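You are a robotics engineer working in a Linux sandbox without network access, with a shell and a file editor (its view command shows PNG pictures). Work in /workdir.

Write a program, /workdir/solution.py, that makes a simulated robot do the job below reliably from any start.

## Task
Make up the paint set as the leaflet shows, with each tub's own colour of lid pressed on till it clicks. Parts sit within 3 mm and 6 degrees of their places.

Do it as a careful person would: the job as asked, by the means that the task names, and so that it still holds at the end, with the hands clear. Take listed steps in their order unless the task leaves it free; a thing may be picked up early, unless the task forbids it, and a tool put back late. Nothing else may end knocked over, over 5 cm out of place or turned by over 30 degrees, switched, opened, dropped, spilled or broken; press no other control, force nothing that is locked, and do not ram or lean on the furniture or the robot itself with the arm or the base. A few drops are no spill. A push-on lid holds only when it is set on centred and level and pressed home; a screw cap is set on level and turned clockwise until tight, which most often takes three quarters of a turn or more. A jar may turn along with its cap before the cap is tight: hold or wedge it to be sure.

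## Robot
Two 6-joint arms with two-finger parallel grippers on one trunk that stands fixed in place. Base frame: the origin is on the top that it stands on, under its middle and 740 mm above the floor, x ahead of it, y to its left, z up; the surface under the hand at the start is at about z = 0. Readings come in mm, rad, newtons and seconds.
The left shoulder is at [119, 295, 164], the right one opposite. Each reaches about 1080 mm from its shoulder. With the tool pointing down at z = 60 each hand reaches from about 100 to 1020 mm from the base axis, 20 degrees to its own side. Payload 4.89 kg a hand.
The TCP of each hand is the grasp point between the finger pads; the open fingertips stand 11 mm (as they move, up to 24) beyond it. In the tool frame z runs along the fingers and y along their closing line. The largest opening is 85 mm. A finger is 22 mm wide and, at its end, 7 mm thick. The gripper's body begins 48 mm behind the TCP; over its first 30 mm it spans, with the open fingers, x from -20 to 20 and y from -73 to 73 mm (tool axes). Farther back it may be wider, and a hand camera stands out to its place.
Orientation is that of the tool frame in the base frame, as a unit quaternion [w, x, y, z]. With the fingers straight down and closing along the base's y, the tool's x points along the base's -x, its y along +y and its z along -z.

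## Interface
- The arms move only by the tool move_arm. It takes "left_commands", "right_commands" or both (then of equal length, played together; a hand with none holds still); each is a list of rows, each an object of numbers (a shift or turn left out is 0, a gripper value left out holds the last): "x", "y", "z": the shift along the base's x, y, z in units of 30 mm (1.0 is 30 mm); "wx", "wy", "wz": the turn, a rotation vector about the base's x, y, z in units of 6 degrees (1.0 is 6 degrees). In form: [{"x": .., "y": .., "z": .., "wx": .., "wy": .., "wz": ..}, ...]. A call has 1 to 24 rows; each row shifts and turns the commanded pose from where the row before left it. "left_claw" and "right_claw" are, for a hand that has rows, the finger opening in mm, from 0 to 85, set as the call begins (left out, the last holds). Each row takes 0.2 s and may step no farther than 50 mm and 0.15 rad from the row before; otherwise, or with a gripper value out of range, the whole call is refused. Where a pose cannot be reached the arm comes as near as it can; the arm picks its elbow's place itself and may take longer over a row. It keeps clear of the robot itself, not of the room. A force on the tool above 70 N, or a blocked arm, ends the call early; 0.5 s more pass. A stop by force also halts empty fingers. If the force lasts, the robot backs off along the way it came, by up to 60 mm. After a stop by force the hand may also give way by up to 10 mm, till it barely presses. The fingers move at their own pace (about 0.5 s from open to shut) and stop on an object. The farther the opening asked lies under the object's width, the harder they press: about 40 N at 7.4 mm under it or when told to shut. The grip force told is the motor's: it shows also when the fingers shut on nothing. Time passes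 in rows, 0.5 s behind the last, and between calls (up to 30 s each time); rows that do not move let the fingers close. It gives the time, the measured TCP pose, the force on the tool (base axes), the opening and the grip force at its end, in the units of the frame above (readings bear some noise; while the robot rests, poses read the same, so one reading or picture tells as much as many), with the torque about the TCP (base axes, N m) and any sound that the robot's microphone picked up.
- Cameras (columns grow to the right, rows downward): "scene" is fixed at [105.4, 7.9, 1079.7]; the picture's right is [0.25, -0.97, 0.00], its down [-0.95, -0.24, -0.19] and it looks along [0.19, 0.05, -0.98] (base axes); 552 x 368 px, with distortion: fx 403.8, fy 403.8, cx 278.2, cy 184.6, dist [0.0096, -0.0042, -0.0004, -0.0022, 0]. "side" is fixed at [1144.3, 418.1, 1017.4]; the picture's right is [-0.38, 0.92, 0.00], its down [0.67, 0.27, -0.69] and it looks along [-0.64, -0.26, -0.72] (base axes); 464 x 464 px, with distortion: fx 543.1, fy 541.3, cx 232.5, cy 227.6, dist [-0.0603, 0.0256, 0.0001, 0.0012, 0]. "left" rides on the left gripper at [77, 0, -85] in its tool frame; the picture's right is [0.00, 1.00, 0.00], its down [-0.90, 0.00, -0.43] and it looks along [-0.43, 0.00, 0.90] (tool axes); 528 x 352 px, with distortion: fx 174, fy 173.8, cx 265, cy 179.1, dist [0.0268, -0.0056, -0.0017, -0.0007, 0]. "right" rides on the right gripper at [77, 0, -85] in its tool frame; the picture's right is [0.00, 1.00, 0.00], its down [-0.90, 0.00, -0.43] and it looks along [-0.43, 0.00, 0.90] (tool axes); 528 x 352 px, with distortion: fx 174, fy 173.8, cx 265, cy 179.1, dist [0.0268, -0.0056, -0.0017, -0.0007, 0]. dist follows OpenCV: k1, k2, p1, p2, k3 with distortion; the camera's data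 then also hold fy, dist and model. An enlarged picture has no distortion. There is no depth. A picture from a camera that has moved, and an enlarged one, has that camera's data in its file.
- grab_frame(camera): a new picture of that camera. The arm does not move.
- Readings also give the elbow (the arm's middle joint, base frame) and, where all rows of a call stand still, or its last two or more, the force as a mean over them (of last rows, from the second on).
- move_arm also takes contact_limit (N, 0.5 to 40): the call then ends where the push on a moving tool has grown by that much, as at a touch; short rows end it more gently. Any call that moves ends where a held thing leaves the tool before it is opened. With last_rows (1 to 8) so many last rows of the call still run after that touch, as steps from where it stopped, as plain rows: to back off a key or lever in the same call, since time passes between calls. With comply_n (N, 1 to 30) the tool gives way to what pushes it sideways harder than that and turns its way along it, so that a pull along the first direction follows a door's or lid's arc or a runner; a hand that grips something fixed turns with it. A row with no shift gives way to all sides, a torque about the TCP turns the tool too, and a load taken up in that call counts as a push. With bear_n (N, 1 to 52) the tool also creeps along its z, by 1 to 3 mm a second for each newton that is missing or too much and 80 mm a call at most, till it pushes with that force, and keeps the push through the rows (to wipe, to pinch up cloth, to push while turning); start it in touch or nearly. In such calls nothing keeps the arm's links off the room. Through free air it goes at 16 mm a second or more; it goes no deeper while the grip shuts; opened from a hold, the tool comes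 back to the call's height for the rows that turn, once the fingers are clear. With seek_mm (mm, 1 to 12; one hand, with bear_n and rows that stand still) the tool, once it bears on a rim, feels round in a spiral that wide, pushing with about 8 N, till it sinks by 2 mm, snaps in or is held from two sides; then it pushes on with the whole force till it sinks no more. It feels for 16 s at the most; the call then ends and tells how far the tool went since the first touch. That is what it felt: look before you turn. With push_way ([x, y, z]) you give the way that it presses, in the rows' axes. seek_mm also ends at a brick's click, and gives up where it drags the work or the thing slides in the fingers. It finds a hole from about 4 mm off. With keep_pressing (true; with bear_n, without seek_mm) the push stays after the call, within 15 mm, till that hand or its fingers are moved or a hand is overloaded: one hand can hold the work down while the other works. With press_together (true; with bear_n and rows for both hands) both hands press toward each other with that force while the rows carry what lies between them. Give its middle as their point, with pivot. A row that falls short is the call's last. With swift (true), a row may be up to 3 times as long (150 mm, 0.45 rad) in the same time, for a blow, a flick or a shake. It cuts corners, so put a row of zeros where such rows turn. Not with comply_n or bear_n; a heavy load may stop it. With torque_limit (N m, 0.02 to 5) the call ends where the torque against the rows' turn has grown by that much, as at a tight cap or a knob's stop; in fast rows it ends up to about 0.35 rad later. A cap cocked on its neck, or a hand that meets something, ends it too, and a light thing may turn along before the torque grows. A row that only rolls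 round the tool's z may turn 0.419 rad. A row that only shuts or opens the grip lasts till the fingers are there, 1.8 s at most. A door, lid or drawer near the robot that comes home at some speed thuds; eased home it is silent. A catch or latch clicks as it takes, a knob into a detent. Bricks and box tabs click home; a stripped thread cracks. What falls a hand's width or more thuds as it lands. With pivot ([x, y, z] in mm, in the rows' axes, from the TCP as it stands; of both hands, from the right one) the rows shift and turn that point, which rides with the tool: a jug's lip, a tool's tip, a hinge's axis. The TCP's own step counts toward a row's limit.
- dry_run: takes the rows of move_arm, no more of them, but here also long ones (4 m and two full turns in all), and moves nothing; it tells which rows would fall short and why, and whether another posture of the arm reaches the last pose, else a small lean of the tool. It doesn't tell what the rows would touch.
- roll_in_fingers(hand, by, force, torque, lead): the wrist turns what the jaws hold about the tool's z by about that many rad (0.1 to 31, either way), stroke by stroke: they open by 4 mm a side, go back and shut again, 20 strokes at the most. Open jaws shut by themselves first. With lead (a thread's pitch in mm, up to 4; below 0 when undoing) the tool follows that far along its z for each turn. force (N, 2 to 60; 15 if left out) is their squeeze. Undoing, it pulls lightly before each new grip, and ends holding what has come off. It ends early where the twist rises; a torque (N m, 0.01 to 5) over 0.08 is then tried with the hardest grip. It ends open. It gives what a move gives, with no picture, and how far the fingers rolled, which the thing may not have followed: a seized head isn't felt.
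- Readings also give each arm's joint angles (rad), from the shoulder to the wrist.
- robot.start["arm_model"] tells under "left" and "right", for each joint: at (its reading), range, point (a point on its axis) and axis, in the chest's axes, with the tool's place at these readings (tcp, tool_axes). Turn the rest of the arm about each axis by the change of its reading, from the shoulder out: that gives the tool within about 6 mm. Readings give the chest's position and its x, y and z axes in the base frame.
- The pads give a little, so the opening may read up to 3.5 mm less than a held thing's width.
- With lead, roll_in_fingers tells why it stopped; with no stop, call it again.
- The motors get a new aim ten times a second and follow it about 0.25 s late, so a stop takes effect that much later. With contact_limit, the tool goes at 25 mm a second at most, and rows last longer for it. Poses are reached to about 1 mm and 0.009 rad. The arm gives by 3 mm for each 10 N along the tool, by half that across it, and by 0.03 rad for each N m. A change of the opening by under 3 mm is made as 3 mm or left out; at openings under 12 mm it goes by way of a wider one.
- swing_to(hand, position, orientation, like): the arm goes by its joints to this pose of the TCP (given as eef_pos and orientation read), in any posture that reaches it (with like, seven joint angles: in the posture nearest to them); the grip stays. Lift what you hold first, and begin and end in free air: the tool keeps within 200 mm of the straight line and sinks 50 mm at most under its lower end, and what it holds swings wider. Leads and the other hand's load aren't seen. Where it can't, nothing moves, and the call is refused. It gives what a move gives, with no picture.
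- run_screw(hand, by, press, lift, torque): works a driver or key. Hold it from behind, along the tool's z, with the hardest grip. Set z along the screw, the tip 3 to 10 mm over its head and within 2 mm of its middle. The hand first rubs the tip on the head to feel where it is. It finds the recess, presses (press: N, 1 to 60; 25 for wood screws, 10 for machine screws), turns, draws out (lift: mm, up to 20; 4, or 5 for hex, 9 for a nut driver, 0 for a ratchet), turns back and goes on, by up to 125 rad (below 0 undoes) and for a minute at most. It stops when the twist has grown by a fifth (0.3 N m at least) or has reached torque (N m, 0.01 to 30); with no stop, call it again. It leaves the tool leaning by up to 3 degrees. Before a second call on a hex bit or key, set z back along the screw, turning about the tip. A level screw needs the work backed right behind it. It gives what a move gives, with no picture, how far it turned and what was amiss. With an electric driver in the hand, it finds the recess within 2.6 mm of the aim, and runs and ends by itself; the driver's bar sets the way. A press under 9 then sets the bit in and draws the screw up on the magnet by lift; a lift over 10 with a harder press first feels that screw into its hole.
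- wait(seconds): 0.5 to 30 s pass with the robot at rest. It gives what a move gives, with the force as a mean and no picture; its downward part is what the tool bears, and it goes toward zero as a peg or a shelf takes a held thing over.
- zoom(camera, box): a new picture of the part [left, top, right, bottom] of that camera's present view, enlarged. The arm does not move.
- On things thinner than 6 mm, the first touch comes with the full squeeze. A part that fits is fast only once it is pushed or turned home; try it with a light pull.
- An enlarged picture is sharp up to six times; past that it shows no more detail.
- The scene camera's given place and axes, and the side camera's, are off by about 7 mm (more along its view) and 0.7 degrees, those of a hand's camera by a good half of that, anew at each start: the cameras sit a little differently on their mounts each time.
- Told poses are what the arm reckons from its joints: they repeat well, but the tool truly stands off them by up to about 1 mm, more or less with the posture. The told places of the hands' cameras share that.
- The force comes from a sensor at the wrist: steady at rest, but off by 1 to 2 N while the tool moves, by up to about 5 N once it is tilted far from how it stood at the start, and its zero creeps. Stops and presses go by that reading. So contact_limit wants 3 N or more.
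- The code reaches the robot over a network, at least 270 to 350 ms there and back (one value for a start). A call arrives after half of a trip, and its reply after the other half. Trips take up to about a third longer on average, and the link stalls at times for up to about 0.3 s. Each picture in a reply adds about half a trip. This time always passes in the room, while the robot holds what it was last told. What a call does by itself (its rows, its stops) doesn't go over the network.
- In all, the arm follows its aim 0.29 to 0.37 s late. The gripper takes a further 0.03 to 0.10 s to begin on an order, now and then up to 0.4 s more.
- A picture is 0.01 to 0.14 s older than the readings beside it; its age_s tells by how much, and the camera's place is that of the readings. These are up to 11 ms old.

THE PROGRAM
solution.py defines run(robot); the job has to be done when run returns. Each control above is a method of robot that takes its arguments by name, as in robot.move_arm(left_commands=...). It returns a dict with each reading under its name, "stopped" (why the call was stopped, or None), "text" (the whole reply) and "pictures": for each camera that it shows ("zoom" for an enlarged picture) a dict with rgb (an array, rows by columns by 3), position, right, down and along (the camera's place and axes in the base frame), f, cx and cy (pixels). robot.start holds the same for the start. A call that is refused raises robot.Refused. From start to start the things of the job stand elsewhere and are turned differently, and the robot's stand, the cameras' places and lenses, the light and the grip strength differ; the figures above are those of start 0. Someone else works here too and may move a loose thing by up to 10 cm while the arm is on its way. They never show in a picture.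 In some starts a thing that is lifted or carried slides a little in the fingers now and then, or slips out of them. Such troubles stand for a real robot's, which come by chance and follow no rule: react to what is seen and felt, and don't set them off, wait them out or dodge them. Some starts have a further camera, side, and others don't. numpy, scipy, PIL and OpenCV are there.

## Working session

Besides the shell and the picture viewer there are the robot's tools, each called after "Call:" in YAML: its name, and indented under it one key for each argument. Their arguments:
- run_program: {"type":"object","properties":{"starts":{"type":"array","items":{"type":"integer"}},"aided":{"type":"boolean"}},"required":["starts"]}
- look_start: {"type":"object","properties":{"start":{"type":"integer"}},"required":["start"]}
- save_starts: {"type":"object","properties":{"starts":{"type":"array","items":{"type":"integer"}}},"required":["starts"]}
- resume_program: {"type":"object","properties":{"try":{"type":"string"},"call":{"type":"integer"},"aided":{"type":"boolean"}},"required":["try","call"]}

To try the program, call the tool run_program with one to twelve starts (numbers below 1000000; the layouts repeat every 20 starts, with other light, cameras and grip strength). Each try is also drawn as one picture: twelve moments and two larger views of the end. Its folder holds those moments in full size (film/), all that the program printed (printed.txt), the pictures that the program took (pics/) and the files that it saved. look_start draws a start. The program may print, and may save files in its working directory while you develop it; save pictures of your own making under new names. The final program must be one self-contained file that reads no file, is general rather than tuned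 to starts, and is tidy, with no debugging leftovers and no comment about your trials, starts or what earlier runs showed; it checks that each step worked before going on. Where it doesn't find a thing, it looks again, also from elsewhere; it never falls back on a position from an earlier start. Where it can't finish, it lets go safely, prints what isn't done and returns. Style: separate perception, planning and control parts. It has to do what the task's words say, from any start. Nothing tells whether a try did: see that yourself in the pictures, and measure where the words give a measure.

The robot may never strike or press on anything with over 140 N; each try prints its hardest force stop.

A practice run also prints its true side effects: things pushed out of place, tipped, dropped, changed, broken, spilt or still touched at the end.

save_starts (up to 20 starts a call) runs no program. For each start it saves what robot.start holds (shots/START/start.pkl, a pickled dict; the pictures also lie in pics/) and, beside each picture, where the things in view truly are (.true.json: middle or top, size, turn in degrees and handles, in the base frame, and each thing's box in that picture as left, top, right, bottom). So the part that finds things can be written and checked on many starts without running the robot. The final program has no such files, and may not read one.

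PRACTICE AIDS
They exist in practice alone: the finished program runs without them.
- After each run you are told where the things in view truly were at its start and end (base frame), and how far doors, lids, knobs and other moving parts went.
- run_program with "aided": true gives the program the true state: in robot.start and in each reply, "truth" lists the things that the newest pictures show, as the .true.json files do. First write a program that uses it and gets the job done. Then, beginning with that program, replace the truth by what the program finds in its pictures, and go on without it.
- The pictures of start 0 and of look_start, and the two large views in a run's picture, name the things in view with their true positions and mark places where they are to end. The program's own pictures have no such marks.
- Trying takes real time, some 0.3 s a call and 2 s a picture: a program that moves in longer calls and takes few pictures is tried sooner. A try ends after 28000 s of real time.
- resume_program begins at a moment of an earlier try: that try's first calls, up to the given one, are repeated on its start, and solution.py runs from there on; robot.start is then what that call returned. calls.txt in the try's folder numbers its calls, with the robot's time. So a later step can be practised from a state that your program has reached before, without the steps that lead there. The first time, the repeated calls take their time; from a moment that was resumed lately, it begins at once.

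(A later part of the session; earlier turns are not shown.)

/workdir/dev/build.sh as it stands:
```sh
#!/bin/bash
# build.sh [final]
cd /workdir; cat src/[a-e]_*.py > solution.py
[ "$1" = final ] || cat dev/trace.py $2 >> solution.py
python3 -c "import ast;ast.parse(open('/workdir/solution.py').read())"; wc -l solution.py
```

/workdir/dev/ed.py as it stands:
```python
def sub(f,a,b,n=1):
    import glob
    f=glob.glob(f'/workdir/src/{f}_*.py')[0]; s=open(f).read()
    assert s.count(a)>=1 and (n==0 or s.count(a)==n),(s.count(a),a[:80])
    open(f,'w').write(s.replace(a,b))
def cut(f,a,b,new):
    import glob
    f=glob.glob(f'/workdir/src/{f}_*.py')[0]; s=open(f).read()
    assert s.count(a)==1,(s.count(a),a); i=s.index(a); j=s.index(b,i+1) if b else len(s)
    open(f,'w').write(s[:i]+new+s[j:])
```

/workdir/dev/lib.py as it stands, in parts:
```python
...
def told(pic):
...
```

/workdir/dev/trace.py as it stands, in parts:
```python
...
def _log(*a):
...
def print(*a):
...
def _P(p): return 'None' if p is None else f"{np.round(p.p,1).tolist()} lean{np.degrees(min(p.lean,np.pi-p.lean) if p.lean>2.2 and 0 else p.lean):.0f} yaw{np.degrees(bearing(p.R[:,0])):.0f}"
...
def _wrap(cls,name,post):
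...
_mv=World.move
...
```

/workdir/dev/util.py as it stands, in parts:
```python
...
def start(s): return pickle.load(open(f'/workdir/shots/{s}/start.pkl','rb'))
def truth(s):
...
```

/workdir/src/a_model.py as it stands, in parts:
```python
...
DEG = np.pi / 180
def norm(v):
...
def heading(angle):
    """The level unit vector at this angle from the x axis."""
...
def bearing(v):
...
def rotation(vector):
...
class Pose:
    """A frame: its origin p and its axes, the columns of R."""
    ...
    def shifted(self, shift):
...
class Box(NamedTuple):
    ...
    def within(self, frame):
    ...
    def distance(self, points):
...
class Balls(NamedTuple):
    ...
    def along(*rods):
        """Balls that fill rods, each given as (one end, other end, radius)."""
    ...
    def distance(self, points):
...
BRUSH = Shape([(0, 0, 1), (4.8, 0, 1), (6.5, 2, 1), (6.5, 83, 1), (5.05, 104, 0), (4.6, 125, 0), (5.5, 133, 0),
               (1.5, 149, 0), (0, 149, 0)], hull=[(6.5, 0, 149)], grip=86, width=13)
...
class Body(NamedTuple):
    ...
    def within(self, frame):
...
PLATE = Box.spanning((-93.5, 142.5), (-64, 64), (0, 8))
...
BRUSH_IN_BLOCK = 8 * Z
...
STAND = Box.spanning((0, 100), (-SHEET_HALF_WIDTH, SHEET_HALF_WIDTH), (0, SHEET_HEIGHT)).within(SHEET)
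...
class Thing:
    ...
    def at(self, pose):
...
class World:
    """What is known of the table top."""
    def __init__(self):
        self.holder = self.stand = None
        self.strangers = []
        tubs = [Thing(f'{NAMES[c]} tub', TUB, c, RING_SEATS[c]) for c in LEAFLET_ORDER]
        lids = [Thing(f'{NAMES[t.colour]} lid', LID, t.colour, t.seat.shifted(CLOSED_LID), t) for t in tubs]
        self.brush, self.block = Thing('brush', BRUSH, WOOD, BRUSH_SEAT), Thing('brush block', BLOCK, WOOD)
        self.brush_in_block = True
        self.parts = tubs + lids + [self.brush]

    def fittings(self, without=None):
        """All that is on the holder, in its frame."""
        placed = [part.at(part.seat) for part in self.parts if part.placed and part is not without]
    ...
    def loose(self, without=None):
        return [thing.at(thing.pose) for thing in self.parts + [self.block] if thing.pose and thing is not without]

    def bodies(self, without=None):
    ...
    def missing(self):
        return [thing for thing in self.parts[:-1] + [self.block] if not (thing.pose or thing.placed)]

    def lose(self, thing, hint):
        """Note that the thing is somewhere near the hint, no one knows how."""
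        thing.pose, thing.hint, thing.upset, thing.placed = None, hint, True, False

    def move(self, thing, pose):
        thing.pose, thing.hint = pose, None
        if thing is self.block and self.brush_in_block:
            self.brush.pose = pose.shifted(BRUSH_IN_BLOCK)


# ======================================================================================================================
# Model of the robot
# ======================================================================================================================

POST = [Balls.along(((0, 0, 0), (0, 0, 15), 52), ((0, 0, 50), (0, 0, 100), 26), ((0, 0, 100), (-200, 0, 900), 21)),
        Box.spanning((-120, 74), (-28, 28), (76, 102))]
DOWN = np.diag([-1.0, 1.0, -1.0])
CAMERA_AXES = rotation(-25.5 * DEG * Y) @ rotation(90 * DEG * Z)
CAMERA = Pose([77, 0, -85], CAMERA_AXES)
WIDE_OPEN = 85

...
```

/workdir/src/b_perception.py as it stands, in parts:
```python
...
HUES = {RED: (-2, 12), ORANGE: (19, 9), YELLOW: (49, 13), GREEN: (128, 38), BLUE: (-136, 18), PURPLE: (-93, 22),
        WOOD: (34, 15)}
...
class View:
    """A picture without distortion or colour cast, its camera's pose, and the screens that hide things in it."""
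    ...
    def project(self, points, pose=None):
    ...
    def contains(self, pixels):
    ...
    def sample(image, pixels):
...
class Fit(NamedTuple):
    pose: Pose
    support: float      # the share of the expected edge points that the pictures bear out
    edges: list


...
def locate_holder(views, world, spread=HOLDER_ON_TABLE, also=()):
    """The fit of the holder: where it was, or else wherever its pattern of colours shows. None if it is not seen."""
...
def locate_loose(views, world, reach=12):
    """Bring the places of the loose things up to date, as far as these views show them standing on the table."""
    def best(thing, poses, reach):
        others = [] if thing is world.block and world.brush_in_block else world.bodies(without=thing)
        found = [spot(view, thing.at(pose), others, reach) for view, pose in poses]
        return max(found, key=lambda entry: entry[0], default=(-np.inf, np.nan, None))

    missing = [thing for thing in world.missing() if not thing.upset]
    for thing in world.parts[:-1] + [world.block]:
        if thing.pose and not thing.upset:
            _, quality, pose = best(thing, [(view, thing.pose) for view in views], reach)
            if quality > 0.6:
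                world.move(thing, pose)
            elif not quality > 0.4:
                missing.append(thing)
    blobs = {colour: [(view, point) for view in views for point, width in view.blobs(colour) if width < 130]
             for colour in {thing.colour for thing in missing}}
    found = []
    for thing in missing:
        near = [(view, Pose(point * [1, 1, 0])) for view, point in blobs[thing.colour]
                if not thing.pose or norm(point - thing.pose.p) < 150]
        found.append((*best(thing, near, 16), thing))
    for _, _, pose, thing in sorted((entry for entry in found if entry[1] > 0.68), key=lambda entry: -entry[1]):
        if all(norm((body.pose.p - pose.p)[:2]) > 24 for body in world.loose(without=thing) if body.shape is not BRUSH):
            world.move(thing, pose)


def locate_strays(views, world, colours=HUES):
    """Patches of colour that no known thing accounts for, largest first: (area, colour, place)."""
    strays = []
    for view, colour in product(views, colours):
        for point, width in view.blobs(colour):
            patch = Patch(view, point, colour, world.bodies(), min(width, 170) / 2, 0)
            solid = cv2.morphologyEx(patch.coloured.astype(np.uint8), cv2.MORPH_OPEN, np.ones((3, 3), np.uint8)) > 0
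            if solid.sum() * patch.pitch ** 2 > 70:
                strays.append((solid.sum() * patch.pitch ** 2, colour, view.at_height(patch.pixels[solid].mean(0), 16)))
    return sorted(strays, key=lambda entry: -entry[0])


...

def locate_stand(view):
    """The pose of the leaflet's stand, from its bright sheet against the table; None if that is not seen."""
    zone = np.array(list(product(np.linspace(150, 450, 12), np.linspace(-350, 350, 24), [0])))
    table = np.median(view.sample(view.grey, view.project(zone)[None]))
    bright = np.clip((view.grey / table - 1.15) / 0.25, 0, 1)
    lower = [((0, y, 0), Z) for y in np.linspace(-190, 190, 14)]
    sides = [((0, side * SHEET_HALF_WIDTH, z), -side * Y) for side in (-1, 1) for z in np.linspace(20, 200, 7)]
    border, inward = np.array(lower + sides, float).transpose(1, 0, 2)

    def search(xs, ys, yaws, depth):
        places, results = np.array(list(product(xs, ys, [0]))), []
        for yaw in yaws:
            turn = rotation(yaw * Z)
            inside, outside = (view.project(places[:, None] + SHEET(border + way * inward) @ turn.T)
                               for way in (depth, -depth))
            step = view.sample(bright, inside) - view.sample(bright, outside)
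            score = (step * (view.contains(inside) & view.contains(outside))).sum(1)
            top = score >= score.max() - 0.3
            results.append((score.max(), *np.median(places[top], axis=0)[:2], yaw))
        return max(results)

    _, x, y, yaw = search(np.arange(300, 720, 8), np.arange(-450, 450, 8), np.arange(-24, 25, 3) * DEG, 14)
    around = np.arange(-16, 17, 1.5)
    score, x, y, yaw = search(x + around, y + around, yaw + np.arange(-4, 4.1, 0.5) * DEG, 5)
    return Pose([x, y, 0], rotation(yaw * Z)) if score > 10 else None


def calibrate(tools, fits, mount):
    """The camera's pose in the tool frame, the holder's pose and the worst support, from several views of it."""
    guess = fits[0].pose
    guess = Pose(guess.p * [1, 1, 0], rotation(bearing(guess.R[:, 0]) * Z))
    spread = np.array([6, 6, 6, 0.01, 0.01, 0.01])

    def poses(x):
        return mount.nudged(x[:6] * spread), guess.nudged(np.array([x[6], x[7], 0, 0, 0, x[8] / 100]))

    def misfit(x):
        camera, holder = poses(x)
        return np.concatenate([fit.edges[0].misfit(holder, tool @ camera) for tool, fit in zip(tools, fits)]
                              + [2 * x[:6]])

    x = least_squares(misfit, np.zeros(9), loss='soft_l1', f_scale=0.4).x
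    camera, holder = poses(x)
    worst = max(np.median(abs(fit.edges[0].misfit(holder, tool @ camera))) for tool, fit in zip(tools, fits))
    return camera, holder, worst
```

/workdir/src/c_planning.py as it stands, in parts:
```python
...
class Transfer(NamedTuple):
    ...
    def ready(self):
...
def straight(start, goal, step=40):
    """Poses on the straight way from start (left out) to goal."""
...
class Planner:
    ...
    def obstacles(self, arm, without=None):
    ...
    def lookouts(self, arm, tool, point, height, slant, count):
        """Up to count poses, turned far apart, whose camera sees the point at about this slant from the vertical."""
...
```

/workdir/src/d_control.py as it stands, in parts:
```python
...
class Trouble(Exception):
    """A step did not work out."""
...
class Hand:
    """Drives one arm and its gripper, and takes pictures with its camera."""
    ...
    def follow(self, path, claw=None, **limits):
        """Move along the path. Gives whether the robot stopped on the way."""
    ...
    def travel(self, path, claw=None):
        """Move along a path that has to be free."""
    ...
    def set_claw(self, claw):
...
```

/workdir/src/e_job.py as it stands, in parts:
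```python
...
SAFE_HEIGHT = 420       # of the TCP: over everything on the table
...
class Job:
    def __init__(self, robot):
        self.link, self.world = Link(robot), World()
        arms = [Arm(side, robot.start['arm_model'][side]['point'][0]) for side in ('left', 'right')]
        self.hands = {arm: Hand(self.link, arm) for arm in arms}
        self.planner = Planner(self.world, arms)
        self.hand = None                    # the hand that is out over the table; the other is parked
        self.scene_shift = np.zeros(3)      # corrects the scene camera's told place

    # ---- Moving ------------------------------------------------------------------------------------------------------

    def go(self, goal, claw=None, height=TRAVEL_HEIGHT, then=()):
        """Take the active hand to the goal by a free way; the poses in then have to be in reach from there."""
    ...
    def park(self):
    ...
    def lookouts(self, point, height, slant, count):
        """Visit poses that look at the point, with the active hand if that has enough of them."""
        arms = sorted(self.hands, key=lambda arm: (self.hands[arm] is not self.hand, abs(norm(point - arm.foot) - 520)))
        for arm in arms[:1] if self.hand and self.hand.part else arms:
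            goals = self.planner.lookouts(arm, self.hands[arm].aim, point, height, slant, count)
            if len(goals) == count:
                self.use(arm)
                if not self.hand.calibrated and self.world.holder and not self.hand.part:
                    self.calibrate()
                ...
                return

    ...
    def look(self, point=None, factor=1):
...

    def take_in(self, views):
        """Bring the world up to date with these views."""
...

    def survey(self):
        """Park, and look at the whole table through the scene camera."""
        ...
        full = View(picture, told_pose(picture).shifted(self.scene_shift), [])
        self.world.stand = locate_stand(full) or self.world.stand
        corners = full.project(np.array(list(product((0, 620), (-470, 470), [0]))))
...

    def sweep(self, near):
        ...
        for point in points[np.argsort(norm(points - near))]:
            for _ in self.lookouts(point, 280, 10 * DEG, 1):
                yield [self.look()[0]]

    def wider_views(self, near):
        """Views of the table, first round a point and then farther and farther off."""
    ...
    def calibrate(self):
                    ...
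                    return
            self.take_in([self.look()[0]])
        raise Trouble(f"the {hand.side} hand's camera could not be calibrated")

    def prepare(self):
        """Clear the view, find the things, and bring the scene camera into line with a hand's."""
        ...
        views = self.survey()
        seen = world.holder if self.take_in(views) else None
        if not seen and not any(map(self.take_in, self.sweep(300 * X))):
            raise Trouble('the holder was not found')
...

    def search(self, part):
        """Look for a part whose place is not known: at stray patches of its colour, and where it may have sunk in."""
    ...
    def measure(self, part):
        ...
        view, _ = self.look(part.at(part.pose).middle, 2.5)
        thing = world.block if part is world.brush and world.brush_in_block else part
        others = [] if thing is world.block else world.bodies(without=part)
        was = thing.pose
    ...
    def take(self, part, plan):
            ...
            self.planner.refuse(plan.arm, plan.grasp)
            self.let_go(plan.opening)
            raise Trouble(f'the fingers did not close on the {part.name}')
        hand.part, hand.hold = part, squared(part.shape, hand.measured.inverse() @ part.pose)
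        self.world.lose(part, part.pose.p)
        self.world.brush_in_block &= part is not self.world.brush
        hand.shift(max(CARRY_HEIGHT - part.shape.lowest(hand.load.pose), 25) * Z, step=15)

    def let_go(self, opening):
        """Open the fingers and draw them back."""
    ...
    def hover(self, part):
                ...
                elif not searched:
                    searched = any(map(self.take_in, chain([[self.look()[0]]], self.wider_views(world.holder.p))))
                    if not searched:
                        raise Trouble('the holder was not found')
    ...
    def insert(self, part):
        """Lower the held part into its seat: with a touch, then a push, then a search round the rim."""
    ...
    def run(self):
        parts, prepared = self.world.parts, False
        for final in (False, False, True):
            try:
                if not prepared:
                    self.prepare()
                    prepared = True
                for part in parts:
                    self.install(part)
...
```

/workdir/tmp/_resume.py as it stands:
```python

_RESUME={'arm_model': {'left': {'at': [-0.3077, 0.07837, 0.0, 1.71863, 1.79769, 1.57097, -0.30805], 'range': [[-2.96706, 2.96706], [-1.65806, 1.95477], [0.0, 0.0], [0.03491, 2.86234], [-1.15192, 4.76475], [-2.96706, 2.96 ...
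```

```bash
cd /workdir; cat > tmp/t9.py <<'EOF'
import sys; sys.path.insert(0,'dev')
from lib import *
import inspect,re
src=open('src/b_perception.py').read()
i=src.index('def locate_stand'); j=src.index('def calibrate')
exec(src[i:j].replace("return Pose([x, y, 0], rotation(yaw * Z)) if score > 10 else None","return Pose([x, y, 0], rotation(yaw * Z)),score,table,np.percentile(view.grey,99)"))
import os
for s in sorted(map(int,os.listdir('shots'))):
    S=start(s); T=truth(s)
    pic=S['pictures']['scene']
    st,score,table,hi=locate_stand(View(pic,told(pic),[])); lf=T.get('leaflet')
    if lf is None: print(s,'no leaflet',score); continue
    yaw=(lf['yaw']+90)*DEG
    print(s,'score %.1f table %.0f hi %.0f'%(score,table,hi),st.p[:2],st.p[:2]-(np.array(lf['centre'])*[1,1,0]-96*heading(yaw))[:2],round(np.degrees(bearing(st.R[:,0])-yaw),1),'yaw',round(np.degrees(yaw)),'side' in S['pictures'])
EOF
python3 tmp/t9.py
```

```text
0 score 26.1 table 117 hi 237 [578.25 138.  ] [16.12  2.02] -0.5 yaw 3 True
1 score 22.4 table 101 hi 254 [552.25 248.75] [ 14.12 -11.27] 0.0 yaw -3 True
2 score 24.7 table 95 hi 255 [569.75  95.25] [-8.38  7.27] 0.0 yaw 3 True
3 no leaflet 25.992018
4 score 22.1 table 94 hi 227 [475.  155.5] [-0.06  6.15] 0.0 yaw -2 True
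5 score 25.8 table 95 hi 250 [570.25 167.25] [-5.76 -0.07] 0.5 yaw 1 True
6 score 22.7 table 92 hi 255 [585.   103.25] [-2.01 -1.07] 0.0 yaw 1 True
7 score 25.8 table 101 hi 254 [523.  136.5] [17.87  3.48] -0.5 yaw -3 True
8 score 22.0 table 101 hi 255 [493.25 176.5 ] [13.25  8.5 ] 0.0 yaw 0 True
9 score 25.5 table 100 hi 254 [423.5 173.5] [ 2.44 -1.15] -1.0 yaw 2 True
20 no leaflet 24.627918
21 score 21.1 table 112 hi 255 [549.25 257.5 ] [11.12 -2.52] 2.0 yaw -3 True
22 no leaflet 21.573074
23 no leaflet 22.511507
24 score 19.0 table 113 hi 250 [467.   147.25] [-8.06 -2.1 ] -1.0 yaw -2 True
25 score 25.5 table 96 hi 255 [555.  168.5] [-21.01   1.18] 0.5 yaw 1 True
26 score 20.9 table 91 hi 254 [594.5 118. ] [ 7.49 13.68] 0.0 yaw 1 True
27 score 15.4 table 106 hi 253 [524.25 126.  ] [19.12 -7.02] 1.0 yaw -3 True
28 score 21.1 table 102 hi 236 [479.5 171. ] [-0.5  3. ] 1.0 yaw 0 True
29 score 19.1 table 103 hi 255 [424. 169.] [ 2.94 -5.65] -1.0 yaw 2 True
40 score 20.0 table 85 hi 237 [566. 127.] [ 3.87 -8.98] 0.5 yaw 3 True
41 score 20.5 table 105 hi 248 [545.5  255.25] [ 7.37 -4.77] -0.5 yaw -3 True
42 score 25.8 table 82 hi 236 [588.  97.] [ 9.87 10.02] -2.0 yaw 3 True
43 score 24.7 table 106 hi 255 [566.5 118. ] [-9.51 18.32] -0.5 yaw -1 True
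44 score 16.0 table 96 hi 229 [478.   142.75] [ 2.94 -6.6 ] 0.5 yaw -2 True
45 score 22.6 table 82 hi 235 [583.5  165.25] [ 7.49 -2.07] 0.0 yaw 1 True
46 score 22.1 table 105 hi 255 [588.5 112.5] [1.49 8.18] 0.5 yaw 1 True
47 score 22.4 table 95 hi 254 [497.5 126.5] [-7.63 -6.52] 0.5 yaw -3 True
48 score 24.5 table 74 hi 204 [472.25 172.5 ] [-7.75  4.5 ] 0.0 yaw 0 True
49 score 25.4 table 83 hi 234 [425.5  168.75] [ 4.44 -5.9 ] 1.0 yaw 2 True
60 score 23.7 table 105 hi 249 [558.  118.5] [ -4.13 -17.48] 0.5 yaw 3 True
61 score 21.3 table 117 hi 238 [515. 256.] [-23.13  -4.02] 1.0 yaw -3 True
62 score 24.6 table 93 hi 251 [564.   71.5] [-14.13 -15.48] -1.0 yaw 3 True
63 score 24.8 table 92 hi 240 [569.75  99.5 ] [-6.26 -0.18] 0.5 yaw -1 True
64 score 20.9 table 100 hi 254 [481.75 155.  ] [6.69 5.65] 0.5 yaw -2 True
65 score 22.5 table 94 hi 254 [577.  161.5] [ 0.99 -5.82] -0.5 yaw 1 True
66 score 22.7 table 75 hi 254 [599.5 101. ] [12.49 -3.32] -0.5 yaw 1 True
67 score 17.2 table 95 hi 226 [532.5  150.75] [27.37 17.73] 0.5 yaw -3 True
68 score 19.5 table 123 hi 251 [470. 162.] [-10.  -6.] -0.5 yaw 0 True
69 score 23.1 table 106 hi 255 [419.   173.25] [-2.06 -1.4 ] -1.0 yaw 2 True
80 score 17.8 table 78 hi 255 [585.  123.5] [ 22.87 -12.48] 1.0 yaw 3 True
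81 score 20.9 table 100 hi 252 [529.5 253. ] [-8.63 -7.02] 0.5 yaw -3 True
82 score 25.0 table 89 hi 254 [579.   80.5] [ 0.87 -6.48] 0.0 yaw 3 True
83 score 25.5 table 97 hi 253 [592.   95.5] [15.99 -4.18] 0.0 yaw -1 True
84 score 18.3 table 102 hi 252 [486.  143.5] [10.94 -6.85] -0.0 yaw -2 True
85 score 19.0 table 88 hi 201 [605.5 180. ] [29.49 12.68] -0.5 yaw 1 True
86 score 25.3 table 113 hi 255 [588.25 117.  ] [ 1.24 12.68] 0.0 yaw 1 True
87 score 22.2 table 107 hi 249 [524.5 120.5] [ 19.37 -12.52] 0.0 yaw -3 True
88 score 21.9 table 107 hi 251 [465.   174.75] [-15.     6.75] 0.0 yaw 0 True
89 score 24.6 table 111 hi 249 [421.25 184.5 ] [0.19 9.85] -1.0 yaw 2 True
```

```bash
cd /workdir; cat > tmp/t10.py <<'EOF'
import sys; sys.path.insert(0,'dev')
from lib import *
src=open('src/b_perception.py').read()
i=src.index('def locate_stand'); j=src.index('def calibrate')
exec(src[i:j].replace("return Pose([x, y, 0], rotation(yaw * Z)) if score > 10 else None","return Pose([x, y, 0], rotation(yaw * Z)),score,table").replace("view.project(zone)[None]","view.project(zone)[view.contains(view.project(zone))][None]"))
import os
for s in range(10):
    T={}
    for k in (s,s+20,s+40,s+60): T.update(truth(k))
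    lf=T['leaflet']; yaw=(lf['yaw']+90)*DEG
    st=Pose(np.array(lf['centre'])*[1,1,0]-96*heading(yaw),rotation(yaw*Z)); B=STAND.within(st)
    d=sorted((float(B.distance(np.array(v['centre'],float)[None])[0]),k) for k,v in T.items() if k!='leaflet' and 'centre' in v)
    print(s,[(round(a),b) for a,b in d[:3]], 'holder',[round(a) for a,b in d if 'holder' in b],'names',len(T))
    for k in (s,s+40):
      S=start(k)
      for h in ('left','right'):
        pic=S['pictures'][h]
        try: p,score,table=locate_stand(View(pic,told(pic),[]))
        except Exception as e: print('err',e); continue
        print('    ',k,h,np.round(S[h+'_eef_pos']),'score %.1f table %.0f'%(score,table),(p.p-st.p)[:2],round(np.degrees(bearing(p.R[:,0])-yaw),1))
EOF
python3 tmp/t10.py; grep -il "someone" -r runs/*/*.txt | head
```

```text
0 [(45, 'blue paint tub'), (82, 'brush block'), (110, 'chubby brush')] holder [202] names 17
     0 left [488. 474. 268.] score 14.9 table 102 [-4.13 41.52] -0.5
     0 right [559. -48. 342.] score 17.0 table 94 [0.87 6.52] -0.5
     40 left [570. 521. 250.] score 10.9 table 89 [ 4.87 34.52] 0.0
     40 right [561. -11. 258.] score 17.8 table 114 [-0.63 -7.23] 0.5
1 [(52, 'green tub lid'), (69, 'purple paint tub'), (95, 'red paint tub')] holder [344] names 17
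     1 left [482. 398. 340.] score 22.6 table 76 [ 1.87 -2.02] 0.0
     1 right [557. -69. 324.] score 15.3 table 81 [-1.13 -5.27] 0.5
     41 left [473. 380. 286.] score 21.6 table 106 [ 0.87 -4.52] -0.5
     41 right [ 549. -116.  327.] score 14.4 table 101 [  5.87 -12.02] 0.5
2 [(76, 'yellow paint tub'), (82, 'orange paint tub'), (87, 'red tub lid')] holder [223] names 17
     2 left [633. 305. 278.] score 20.1 table 83 [-5.63 -0.98] -0.5
     2 right [ 642. -348.  278.] score 8.1 table 106 [ 6.62 -7.73] 0.0
     42 left [594. 180. 256.] score 18.9 table 67 [-0.63 10.52] -0.5
     42 right [ 616. -251.  237.] score 10.9 table 26 [-152.63 -371.23] -2.5
3 [(60, 'brush block'), (75, 'orange paint tub'), (90, 'blue paint tub')] holder [342] names 17
     3 left [642. 409. 255.] score 14.8 table 84 [-0.51 -3.43] -0.5
     3 right [555. -89. 308.] score 25.2 table 100 [-1.01 -0.43] -0.5
     43 left [575. 536. 345.] score 16.5 table 84 [-7.26 -0.93] -0.5
     43 right [ 547. -126.  291.] score 22.6 table 119 [ 1.49 -3.18] 1.0
4 [(56, 'blue paint tub'), (73, 'brush block'), (102, 'chubby brush')] holder [240] names 17
     4 left [586. 446. 321.] score 16.7 table 65 [-8.06 18.65] -1.0
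     4 right [558. -55. 301.] score 24.0 table 72 [ 4.44 -5.6 ] -0.5
     44 left [515. 434. 295.] score 16.9 table 95 [-1.56 -1.35] 0.0
     44 right [475. -18. 274.] score 22.2 table 92 [4.44 0.4 ] -0.5
5 [(75, 'yellow paint tub'), (81, 'purple paint tub'), (90, 'brush block')] holder [379] names 16
err OpenCV(4.12.0) /io/opencv/modules/imgproc/src/imgwarp.cpp:1703: error: (-215:Assertion failed) !_map1.empty() in function 'remap'

     5 right [ 624. -329.  244.] score 6.4 table 97 [ -3.01 -40.57] 1.5
     45 left [580. 182. 250.] score 26.8 table 87 [-0.51 -4.32] 0.0
     45 right [ 651. -268.  311.] score 11.6 table 83 [  1.49 -86.57] 0.0
6 [(66, 'green tub lid'), (69, 'brush block'), (94, 'purple paint tub')] holder [315] names 16
     6 left [548. 118. 303.] score 23.3 table 80 [-2.01  0.18] -1.0
     6 right [ 554. -392.  281.] score 10.2 table 98 [  6.49 -80.82] -1.0
     46 left [533. 175. 267.] score 23.0 table 99 [-0.51 -0.82] -0.5
     46 right [ 632. -390.  247.] score 7.4 table 119 [  6.99 -64.07] 0.5
7 [(54, 'brush block'), (64, 'red tub lid'), (85, 'chubby brush')] holder [180] names 16
     7 left [479. 419. 316.] score 18.0 table 103 [-2.38 -0.27] 0.5
     7 right [557. -69. 330.] score 22.9 table 111 [-1.63 -2.52] 0.5
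     47 left [499. 447. 271.] score 13.4 table 83 [ 9.87 18.23] 1.0
     47 right [557. -68. 304.] score 22.8 table 83 [-1.63 -4.27] 1.5
8 [(87, 'orange paint tub'), (111, 'green paint tub'), (128, 'blue paint tub')] holder [222] names 17
     8 left [425. 489. 312.] score 17.2 table 96 [-1.25  4.  ] -0.5
     8 right [466.  87. 318.] score 19.5 table 103 [ 4.   10.75] 0.0
     48 left [381. 552. 336.] score 15.7 table 79 [  4.5 -23. ] 1.0
     48 right [466.  92. 268.] score 23.8 table 83 [-0.5 -1.5] 0.5
9 [(45, 'green paint tub'), (51, 'blue paint tub'), (79, 'brush block')] holder [205] names 17
     9 left [523. 204. 335.] score 23.2 table 99 [-2.06  1.85] -0.5
     9 right [ 529. -187.  281.] score 9.5 table 113 [ 233.44 -455.15] -2.5
err OpenCV(4.12.0) /io/opencv/modules/imgproc/src/imgwarp.cpp:1703: error: (-215:Assertion failed) !_map1.empty() in function 'remap'

     49 right [ 576. -174.  277.] score 14.8 table 100 [ 231.44 -437.15] -3.0
```

```bash
cd /workdir; cp -r src tmp/src_v16; cat > tmp/e1.py <<'EOF'
import sys; sys.path.insert(0,'dev')
from ed import *

# ---- model
sub('a','''        self.parts = tubs + lids + [self.brush]

''','''        self.parts = tubs + lids + [self.brush]
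        self.things = self.parts + [self.block]

''')
sub('a','''for thing in self.parts + [self.block] if thing.pose and thing is not without]''','''for thing in self.things if thing.pose and thing is not without]''')
sub('a','''        return [thing for thing in self.parts[:-1] + [self.block] if not (thing.pose or thing.placed)]
''','''        """The things that should stand on the table, but have not been seen."""
        return [thing for thing in self.things if not (thing.pose or thing.placed or thing.upset or thing is self.brush)]
''')
sub('a','''        thing.pose, thing.hint, thing.upset, thing.placed = None, hint, True, False
''','''        thing.pose, thing.hint, thing.upset, thing.placed = None, hint, True, False
        self.brush_in_block &= thing is not self.brush
''')
sub('a','''            self.brush.pose = pose.shifted(BRUSH_IN_BLOCK)
''','''            self.brush.pose = pose.shifted(BRUSH_IN_BLOCK)

    def offset_to(self, other):
        """The shift that lays this world on another record of it; None if they have too little in common."""
        pairs = [(self.holder, other.holder)] + [(a.pose, b.pose) for a, b in zip(self.things, other.things)]
        shifts = [b.p - a.p for a, b in pairs if a and b]
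        return np.median(shifts, axis=0) if len(shifts) >= 4 else None

    def shift(self, by):
        self.holder, self.stand = (pose and pose.shifted(by) for pose in (self.holder, self.stand))
        for thing in self.things:
            thing.pose = thing.pose and thing.pose.shifted(by)
''')

# ---- perception
sub('b','''    missing = [thing for thing in world.missing() if not thing.upset]
    for thing in world.parts[:-1] + [world.block]:
        if thing.pose and not thing.upset:
''','''    missing = world.missing()
    for thing in world.things:
        if thing.pose and not thing.upset and thing is not world.brush:
''')
sub('b','''def locate_strays(views, world, colours=HUES):''','''def take_in(views, world):
    """Bring the world up to date with these views. Gives whether they show the holder."""
    holder = locate_holder(views, world)
    if holder:
        world.holder = holder.pose
    locate_loose(views, world)
    return holder is not None


def locate_strays(views, world, colours=HUES):''')
cut('b','def locate_stand(view):','    lower = [','''def match_sheet(view):
    """The best match of the leaflet's bright sheet against the table: its score, and the pose of the stand."""
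    zone = view.project(np.array(list(product(np.linspace(150, 450, 12), np.linspace(-350, 350, 24), [0]))))
    table = np.median(view.sample(view.grey, np.clip(zone, 0, view.size - 1)[None]))
    bright = np.clip((view.grey / max(table, 1) - 1.15) / 0.25, 0, 1)
''')
sub('b','''    return Pose([x, y, 0], rotation(yaw * Z)) if score > 10 else None
''','''    return score, Pose([x, y, 0], rotation(yaw * Z))


def locate_stand(views):
    """The pose of the leaflet's stand; None if it is not seen."""
    score, pose = max(map(match_sheet, views), key=lambda entry: entry[0], default=(0, None))
    return pose if score > 12 else None
''')
sub('b','''"""The camera's pose in the tool frame, the holder's pose and the worst support, from several views of it."""''',
'''"""From several views of the holder: the camera's pose in the tool frame, the holder's pose, the misfit left."""''')

# ---- job
sub('e','''        self.scene_shift = np.zeros(3)      # corrects the scene camera's told place
''','''        self.scene_shift = np.zeros(3)      # corrects the scene camera's told place
        self.prepared = False
''')
sub('e','''                if not self.hand.calibrated and self.world.holder and not self.hand.part:''','''                if self.prepared and not self.hand.calibrated:''')
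cut('e','    def take_in(self, views):','    def survey(self):','''    def glance(self):
        """Bring the world up to date with all that the active hand's camera sees. Gives whether it sees the holder."""
        return take_in([self.look()[0]], self.world)

''')
sub('e','self.world.stand = locate_stand(full) or self.world.stand','self.world.stand = locate_stand([full]) or self.world.stand')
sub('e','self.lookouts(point, 280, 10 * DEG, 1)','self.lookouts(point, 300, 10 * DEG, 1)')
cut('e','    def prepare(self):','    def search(self, part):','''    def align(self, views):
        """Correct the scene camera's views, and what was found in them, by what a hand's camera sees from high up."""
        world, second = self.world, World()
        for more in self.sweep(world.holder.p if world.holder else 300 * X):
            take_in(more, second)
            if (shift := world.offset_to(second)) is not None:
                world.shift(shift)
                self.scene_shift = self.scene_shift + shift
                for view in views:
                    view.pose = view.pose.shifted(shift)
                return

    def prepare(self):
        """Clear the view and find the things."""
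        world = self.world
        for hand in self.hands.values():
            hand.shift(max(SAFE_HEIGHT - hand.aim.p[2], 0) * Z, step=40)
        for hand in self.hands.values():
            self.hand = hand
            self.park()
        views = self.survey()
        take_in(views, world)
        self.align(views)
        if not world.stand:
            world.stand = locate_stand([self.look()[0] for _ in self.lookouts(400 * X, SAFE_HEIGHT, 10 * DEG, 2)])
        sweep = self.sweep(300 * X)
        while (world.missing() or not world.holder) and (more := next(sweep, None)):
            take_in(more, world)
        if not world.holder:
            raise Trouble('the holder was not found')
        world.strangers = [Balls.along((place, place + 60 * Z, 55)) for area, _, place in locate_strays(views, world)
                           if area > 1600 and all(norm(place - body.middle) > 110 for body in world.bodies())]
        self.prepared = True

''')
sub('e','''            self.take_in(views)
            if part.pose:''','''            take_in(views, world)
            if part.pose:''')
sub('e','''                    searched = any(map(self.take_in, chain([[self.look()[0]]], self.wider_views(world.holder.p))))
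''','''                    searched = self.glance() or any(take_in(more, world) for more in self.wider_views(world.holder.p))
''')
sub('e','self.take_in([self.look()[0]])','self.glance()',0)
sub('e','''        thing = world.block if part is world.brush and world.brush_in_block else part
''','''        thing = world.block if part is world.brush and world.brush_in_block and world.block.pose else part
''')
sub('e','''            self.let_go(plan.opening)
            raise Trouble(f'the fingers did not close on the {part.name}')
''','''            self.world.lose(part, part.at(part.pose).middle)
            self.let_go(plan.opening)
            raise Trouble(f'the fingers did not close on the {part.name}')
''')
sub('e','''        self.world.brush_in_block &= part is not self.world.brush
''','')
sub('e','''        parts, prepared = self.world.parts, False
''','''        parts = self.world.parts
''')
sub('e','''                if not prepared:
                    self.prepare()
                    prepared = True
''','''                if not self.prepared:
                    self.prepare()
''')
EOF
python3 tmp/e1.py; grep -n "take_in\|brush_in_block\|missing()" src/*.py; cat dev/trace.py; cat tmp/b_drop.py; cat tmp/b_err.py
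```

```text
src/a_model.py:308:        self.brush_in_block = True
src/a_model.py:335:        self.brush_in_block &= thing is not self.brush
src/a_model.py:339:        if thing is self.block and self.brush_in_block:
src/b_perception.py:288:        others = [] if thing is world.block and world.brush_in_block else world.bodies(without=thing)
src/b_perception.py:292:    missing = world.missing()
src/b_perception.py:312:def take_in(views, world):
src/e_job.py:78:        return take_in([self.look()[0]], self.world)
src/e_job.py:134:            take_in(more, second)
src/e_job.py:151:        take_in(views, world)
src/e_job.py:156:        while (world.missing() or not world.holder) and (more := next(sweep, None)):
src/e_job.py:157:            take_in(more, world)
src/e_job.py:169:            take_in(views, world)
src/e_job.py:197:        thing = world.block if part is world.brush and world.brush_in_block and world.block.pose else part
src/e_job.py:334:                    searched = self.glance() or any(take_in(more, world) for more in self.wider_views(world.holder.p))


# ---- development tracing (not part of the final program) ----
import pickle as _pk, time as _tm, traceback as _tb, builtins as _bi
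_out=[]; _rec=[]
def _log(*a):
    s=' '.join(str(x) for x in a); _out.append(s)
    if globals().get('_ECHO'): _bi.print(s)
def print(*a):
    _log('##',*a)
    if not globals().get('_ECHO') and not str(a[0]).startswith('Trouble'): _bi.print(*a)
def _P(p): return 'None' if p is None else f"{np.round(p.p,1).tolist()} lean{np.degrees(min(p.lean,np.pi-p.lean) if p.lean>2.2 and 0 else p.lean):.0f} yaw{np.degrees(bearing(p.R[:,0])):.0f}"
_states={}
def _pl(p): return None if p is None else (p.p.tolist(),p.R.tolist())
def _up(p): return None if p is None else Pose(p[0],np.array(p[1]))
def _state(job):
    w=job.world
    return dict(holder=_pl(w.holder),stand=_pl(w.stand),bib=w.brush_in_block,shift=job.scene_shift.tolist(),active=job.hand and job.hand.side,
      things={t.name:(_pl(t.pose),None if t.hint is None else list(map(float,t.hint)),t.placed,getattr(t,'upset',False)) for t in w.parts+[w.block]},
      hands={h.side:(_pl(h.aim),h.claw,_pl(h.camera),h.calibrated,h.part and h.part.name,_pl(h.hold)) for h in job.hands.values()})
def _restore(job,s):
    w=job.world; w.holder,w.stand,w.brush_in_block,job.scene_shift=_up(s['holder']),_up(s['stand']),s['bib'],np.array(s['shift'])
    T={t.name:t for t in w.parts+[w.block]}
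    for n,(p,h,pl,up) in s['things'].items(): T[n].pose,T[n].hint,T[n].placed,T[n].upset=_up(p),None if h is None else np.array(h),pl,up
    for h in job.hands.values():
        a,h.claw,c,h.calibrated,p,ho=s['hands'][h.side]; h.aim,h.camera,h.part,h.hold=_up(a),_up(c),T.get(p),_up(ho)
        if h.side==s['active']: job.hand=h
    return T
class _Rec:
    def __init__(s,r): s._r=r; s.start=r.start; s.Refused=r.Refused; s.n=0; s.truth={}; s.t=0; s.keep('start',{},r.start)
    def keep(s,name,kw,rep):
        for t in rep.get('truth',[]): s.truth[t['name']]=t
        s.t=rep.get('t',s.t)
        c=dict(rep); c['pictures']={k:dict({a:b for a,b in v.items() if a!='rgb'},shape=np.shape(v['rgb'])) for k,v in rep.get('pictures',{}).items()}
        _rec.append((name,kw,c))
    def __getattr__(s,name):
        def f(**kw):
            if '_job' in globals(): _states[s.n]=_state(_job)
            rep=getattr(s._r,name)(**kw); s.n+=1; s.keep(name,kw,rep)
            heard=[l for l in rep['text'].splitlines() if l.startswith('heard')]
            if name=='dry_run' and 'fall short' in rep['text']: _log(f'    [{s.n}] dry',rep['text'][:130].replace('\n',' '))
            if name=='move_arm' and (rep['stopped'] or heard or 'contact_limit' in kw or 'bear_n' in kw):
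                h='left' if 'left_commands' in kw else 'right'
                _log(f'    [{s.n}] t{s.t} lim',kw.get('contact_limit'),rep[h+'_eef_pos'],'F',rep[h+'_ft_force'],'gap',rep[h+'_finger_gap'],*heard,(rep['stopped'] or '').split('; the comm')[0].split('hand): ')[-1].replace('the force on the tool changed by as much as was asked','touch')[:70])
                if 'bear_n' in kw: _log('      SEEK',[l for l in rep['text'].splitlines() if 'first touch' in l])
            elif heard: _log(f'    [{s.n}]',*heard)
            return rep
        return f
def _true(job,part):
    n=part.name.replace(' tub',' paint tub').replace(' lid',' tub lid'); n='chubby brush' if n=='brush' else n
    t=job.link.robot.truth.get(n); return f"TRUE {t['centre']} tilt{t['tilt']} z{t['foot_top_z']}" if t else ''
def _wrap(cls,name,post):
    f=getattr(cls,name)
    def g(self,*a,**k):
        r=f(self,*a,**k); m=post(self,r,*a)
        if m: _log(f'  [{_R.n}] t{_R.t} {name}:',m)
        return r
    setattr(cls,name,g)
_fits=[]
_ff=fit_frame
def fit_frame(views,guess,members,others,*a,**k):
    r=_ff(views,guess,members,others,*a,**k); _fits.append((_R.n,views,r,members,others))
    if not globals().get('_ECHO'): del _fits[:-3]
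    return r
def _sup(): r=_fits[-1][2]; return f'sup{r.support:.2f}/{sum(e.expected for e in r.edges)}'
_wrap(Job,'calibrate',lambda s,r:f"{s.hand.side} {np.round(s.hand.camera.p-CAMERA.p,1)} {np.round(np.degrees(rotation_vector(CAMERA.R.T@s.hand.camera.R)),2)} holder {_P(s.world.holder)}")
_wrap(Job,'survey',lambda s,r:f"stand {_P(s.world.stand)}")
_wrap(Job,'prepare',lambda s,r:f"shift {s.scene_shift.round(1)} missing {[p.name for p in s.world.missing()]} strangers {[b.centres[0].round() for b in s.world.strangers]}")
_wrap(Job,'measure',lambda s,r,p:f"{p.name} {_P(p.pose)} {_sup()} {_true(s,p)}")
_wrap(Job,'examine',lambda s,r,p,h:f"{p.name} hint {h.round()} -> {_P(p.pose)} {_true(s,p)}")
_wrap(Job,'take',lambda s,r,p,pl:f"{p.name} {pl.arm.side} {['seat','TURN','OPEN'][pl.target]} open{pl.opening} hold {s.hand.hold.p.round(1)} pitch {np.degrees(upright_pitch(s.hand.hold)):.1f} gap {s.hand.gap}")
_wrap(Job,'measure_hold',lambda s,r,*a:f"{s.hand.hold.p.round(1)} pitch {np.degrees(upright_pitch(s.hand.hold)):.1f} {_sup()} {_true(s,s.hand.part)}")
_wrap(Job,'hover',lambda s,r,p:f"goal {r.p.round(1)} holder {s.world.holder.p[:2].round(1)} {np.degrees(bearing(s.world.holder.R[:,0])):.1f} {_sup()}")
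_wrap(Job,'is_seated',lambda s,r,p,v:f"{p.name} {r} off {(s.world.holder@p.seat).local(_fits[-1][2].pose.p).round(1)} lean {np.degrees(_fits[-1][2].pose.lean):.1f} {_sup()} {_true(s,p)}")
_solves=[]
_sp=solve_pose
def solve_pose(views,part,hint,others,*a,**k):
    r=_sp(views,part,hint,others,*a,**k)
    n=part.name.replace(' tub',' paint tub').replace(' lid',' tub lid'); n='chubby brush' if n=='brush' else n
    sh=lambda b:next(k for k in ('TUB','LID','BRUSH','BLOCK','RING','SOCKET') if globals()[k] is b.shape)
    _solves.append(dict(n=_R.n,name=part.name,hint=hint,truth=_R.truth.get(n),result=_pl(r),holder=_pl(_job.world.holder),others=[(sh(b),b.colour,_pl(b.pose)) for b in others],
        views=[dict(rgb=v.raw,f=v.f,c=v.centre,cam=_pl(v.pose),screens=[('box',_pl(s.pose),s.half) if isinstance(s,Box) else ('balls',s.centres,s.radii) for s in v.screens]) for v in views]))
    return r
_vi=View.__init__
def _vinit(self,p,*a): _vi(self,p,*a); self.raw=np.asarray(p['rgb'])
View.__init__=_vinit
_wrap(Job,'press_lid',lambda s,r,p:f"{p.name} {p.clicked}")
_wrap(Job,'set_down',lambda s,r,*a,**k:'done')
_mv=World.move
def _move(self,thing,pose):
    if thing.pose and norm(thing.pose.p-pose.p)>10: _log(f'  [{_R.n}] MOVED {thing.name} {thing.pose.p.round()} -> {pose.p.round()}')
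    _mv(self,thing,pose)
World.move=_move
_run=run
def run(robot):
    global _R,_job
    _R=_Rec(robot); t=_tm.process_time()
    try:
        if '_RESUME' in globals():
            st=dict(robot.start); st['arm_model']=_RESUME['arm_model']; st['pictures']={k:dict(v,rgb=np.full(v['shape'],99,np.uint8)) for k,v in _RESUME['pictures'].items()}
            for k,v in _RESUME['readings'].items(): st.setdefault(k,v)
            _R.start=st; _R.truth.update(_RESUME['truth']); _job=Job(_R); T=_restore(_job,_RESUME['state']); _job.prepare=lambda:None
        else: _job=Job(_R); T={t.name:t for t in _job.world.parts+[_job.world.block]}
        if '_body' in globals(): _body(_job,T)
        else: _job.run()
    except Exception as e:
        _log(_tb.format_exc())
        if globals().get('_ECHO'): raise
        _bi.print('CRASH',repr(e))
    finally:
        _log(f'END t{_R.t} calls {_R.n} cpu {_tm.process_time()-t:.0f}')
        if not globals().get('_ECHO'):
            open('trace.txt','w').write('\n'.join(_out)+'\n'); _pk.dump(_rec,open('rec.pkl','wb')); _pk.dump(_states,open('states.pkl','wb')); _pk.dump(_solves,open('solves.pkl','wb'))

_hv=Job.hover; _dropped=set(); _rng=None
_P_DROP=0.6
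def _hover(self,part):
    global _rng
    hand=self.hand
    if _rng is None: _rng=np.random.default_rng(int(abs(self.world.holder.p[0])//10)+_SEED)
    if part.name not in _dropped and (_dropped.add(part.name) or _rng.random()<_P_DROP):
        for _ in range(30):
            over=_rng.random()<0.5
            place=self.world.holder(np.array([_rng.uniform(-90,130),_rng.uniform(-60,60),0])) if over else hand.aim.p+_rng.uniform(0.1,0.7)*(self.world.holder.p-hand.aim.p)+_rng.normal(0,15,3)
            pitch=_rng.choice([0,0,15,-25,35,-45,55])*DEG*(0.3 if part.shape is BRUSH else 1)
            goal=Pose([*place[:2],hand.aim.p[2]+4],hand.aim.R@rotation(pitch*Y))
            try: self.go(goal); break
            except Blocked: pass
        self.planner.refused.clear()
        v=_rng.uniform(0,14)*heading(np.array(_rng.uniform(0,6.3)))
        path=[hand.aim.shifted(v*k) for k in (1,2)]
        if self.planner.room(hand.arm,path,45,self.planner.obstacles(hand.arm))<0: path=[hand.aim]*2
        hand.follow(path+path[-1:],part.shape.width+8); hand.set_claw(part.shape.width-9)
        _log('   DROP',part.name,'over holder' if over else 'over table',round(np.degrees(pitch)))
        hand.travel([hand.aim])
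    return _hv(self,part)
Job.hover=_hover
_SEED=1

_hv=Job.hover; _rng=np.random.default_rng(1)
def _hover(self,part):
    g=_hv(self,part); e=_rng.uniform(1.5,3)*heading(np.array(_rng.uniform(0,6.3)))
    _log('   injected',e.round(1)); self.hand.travel([self.hand.aim.shifted(e)]); return g.shifted(e)
Job.hover=_hover
```

```bash
cd /workdir; sed -i "s/T=_restore(_job,_RESUME\['state'\]); _job.prepare=lambda:None/T=_restore(_job,_RESUME['state']); _job.prepared=True/" dev/trace.py
cat > tmp/b_moved.py <<'EOF'

_rng=None; _done=set()
def _once(k):
    if k in _done: return False
    _done.add(k); return True
def _R0(job):
    global _rng
    if _rng is None: _rng=np.random.default_rng(int(abs(job.link.robot.start['left_eef_pos'][0])*10))
    return _rng
def _displace(job,thing):
    r=_R0(job); w=job.world
    for _ in range(200):
        p=thing.pose.shifted(r.uniform(40,100)*heading(np.array(r.uniform(0,6.3))))
        obs=[o for o in w.obstacles(without=thing) if not (isinstance(o,Body) and o.shape is BRUSH and thing is w.block)]
        if min(o.distance((p.p+10*Z)[None])[0] for o in obs)>thing.shape.size+22 and p.p[0]>130: break
    _log('   FAKE move',thing.name,(p.p-thing.pose.p).round()); _mv(w,thing,p)
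def _displace_holder(job):
    r=_R0(job); w=job.world
    for _ in range(300):
        h=Pose(w.holder.p+r.uniform(40,100)*heading(np.array(r.uniform(0,6.3))),rotation(r.uniform(-0.3,0.3)*Z)@w.holder.R)
        if min([PLATE.within(h).distance(b.pose.p[None])[0]-b.shape.size for b in w.loose() if b.shape is not BRUSH]+[99])>15 and h.p[0]>150: break
    _log('   FAKE move holder',(h.p-w.holder.p).round()); w.holder=h
_ls=locate_stand
def locate_stand(views): return None if views and views[0].pose.p[2]>900 else _ls(views)
_cal=Job.calibrate
def _calibrate(self):
    if _once('cal'): _displace_holder(self)
    return _cal(self)
Job.calibrate=_calibrate
_hv=Job.hover
def _hover(self,part):
    if part.name in ('orange tub','red lid','brush') and _once('h'+part.name): _displace_holder(self)
    return _hv(self,part)
Job.hover=_hover
_ap=Job.approach
def _approach(self,part):
    if part.name in ('blue lid','red tub') and _once('a'+part.name): _displace(self,part)
    if part.name=='brush' and _once('ablock'): _displace(self,self.world.block)
    plan=_ap(self,part)
    if part.name in ('green tub','orange lid') and _once('late'+part.name):
        was=part.pose; _displace(self,part); d=part.pose.p-was.p
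        plan=plan._replace(grasp=plan.grasp.shifted(d)); self.go(plan.ready,plan.opening,height=plan.ready.p[2])
    return plan
Job.approach=_approach
_sh=Hand.shift
def _shift(self,by,step=30):
    if self.part and self.part.name=='brush' and step==15 and _once('bdrop'):
        _sh(self,14*Z,step); self.set_claw(30); self.set_claw(4) if 0 else None
        _log('   DROP brush into block'); self.follow(straight(self.aim,self.aim.shifted(85*Z),20)); self.set_claw(4); self.travel([self.aim])
    return _sh(self,by,step)
Hand.shift=_shift
_wrap(Job,'prepare',lambda s,r:f"stand {_P(s.world.stand)} TRUE {s.link.robot.truth.get('leaflet')}"[:200])
EOF
dev/build.sh dev tmp/b_moved.py
```

```text
2026 solution.py
```

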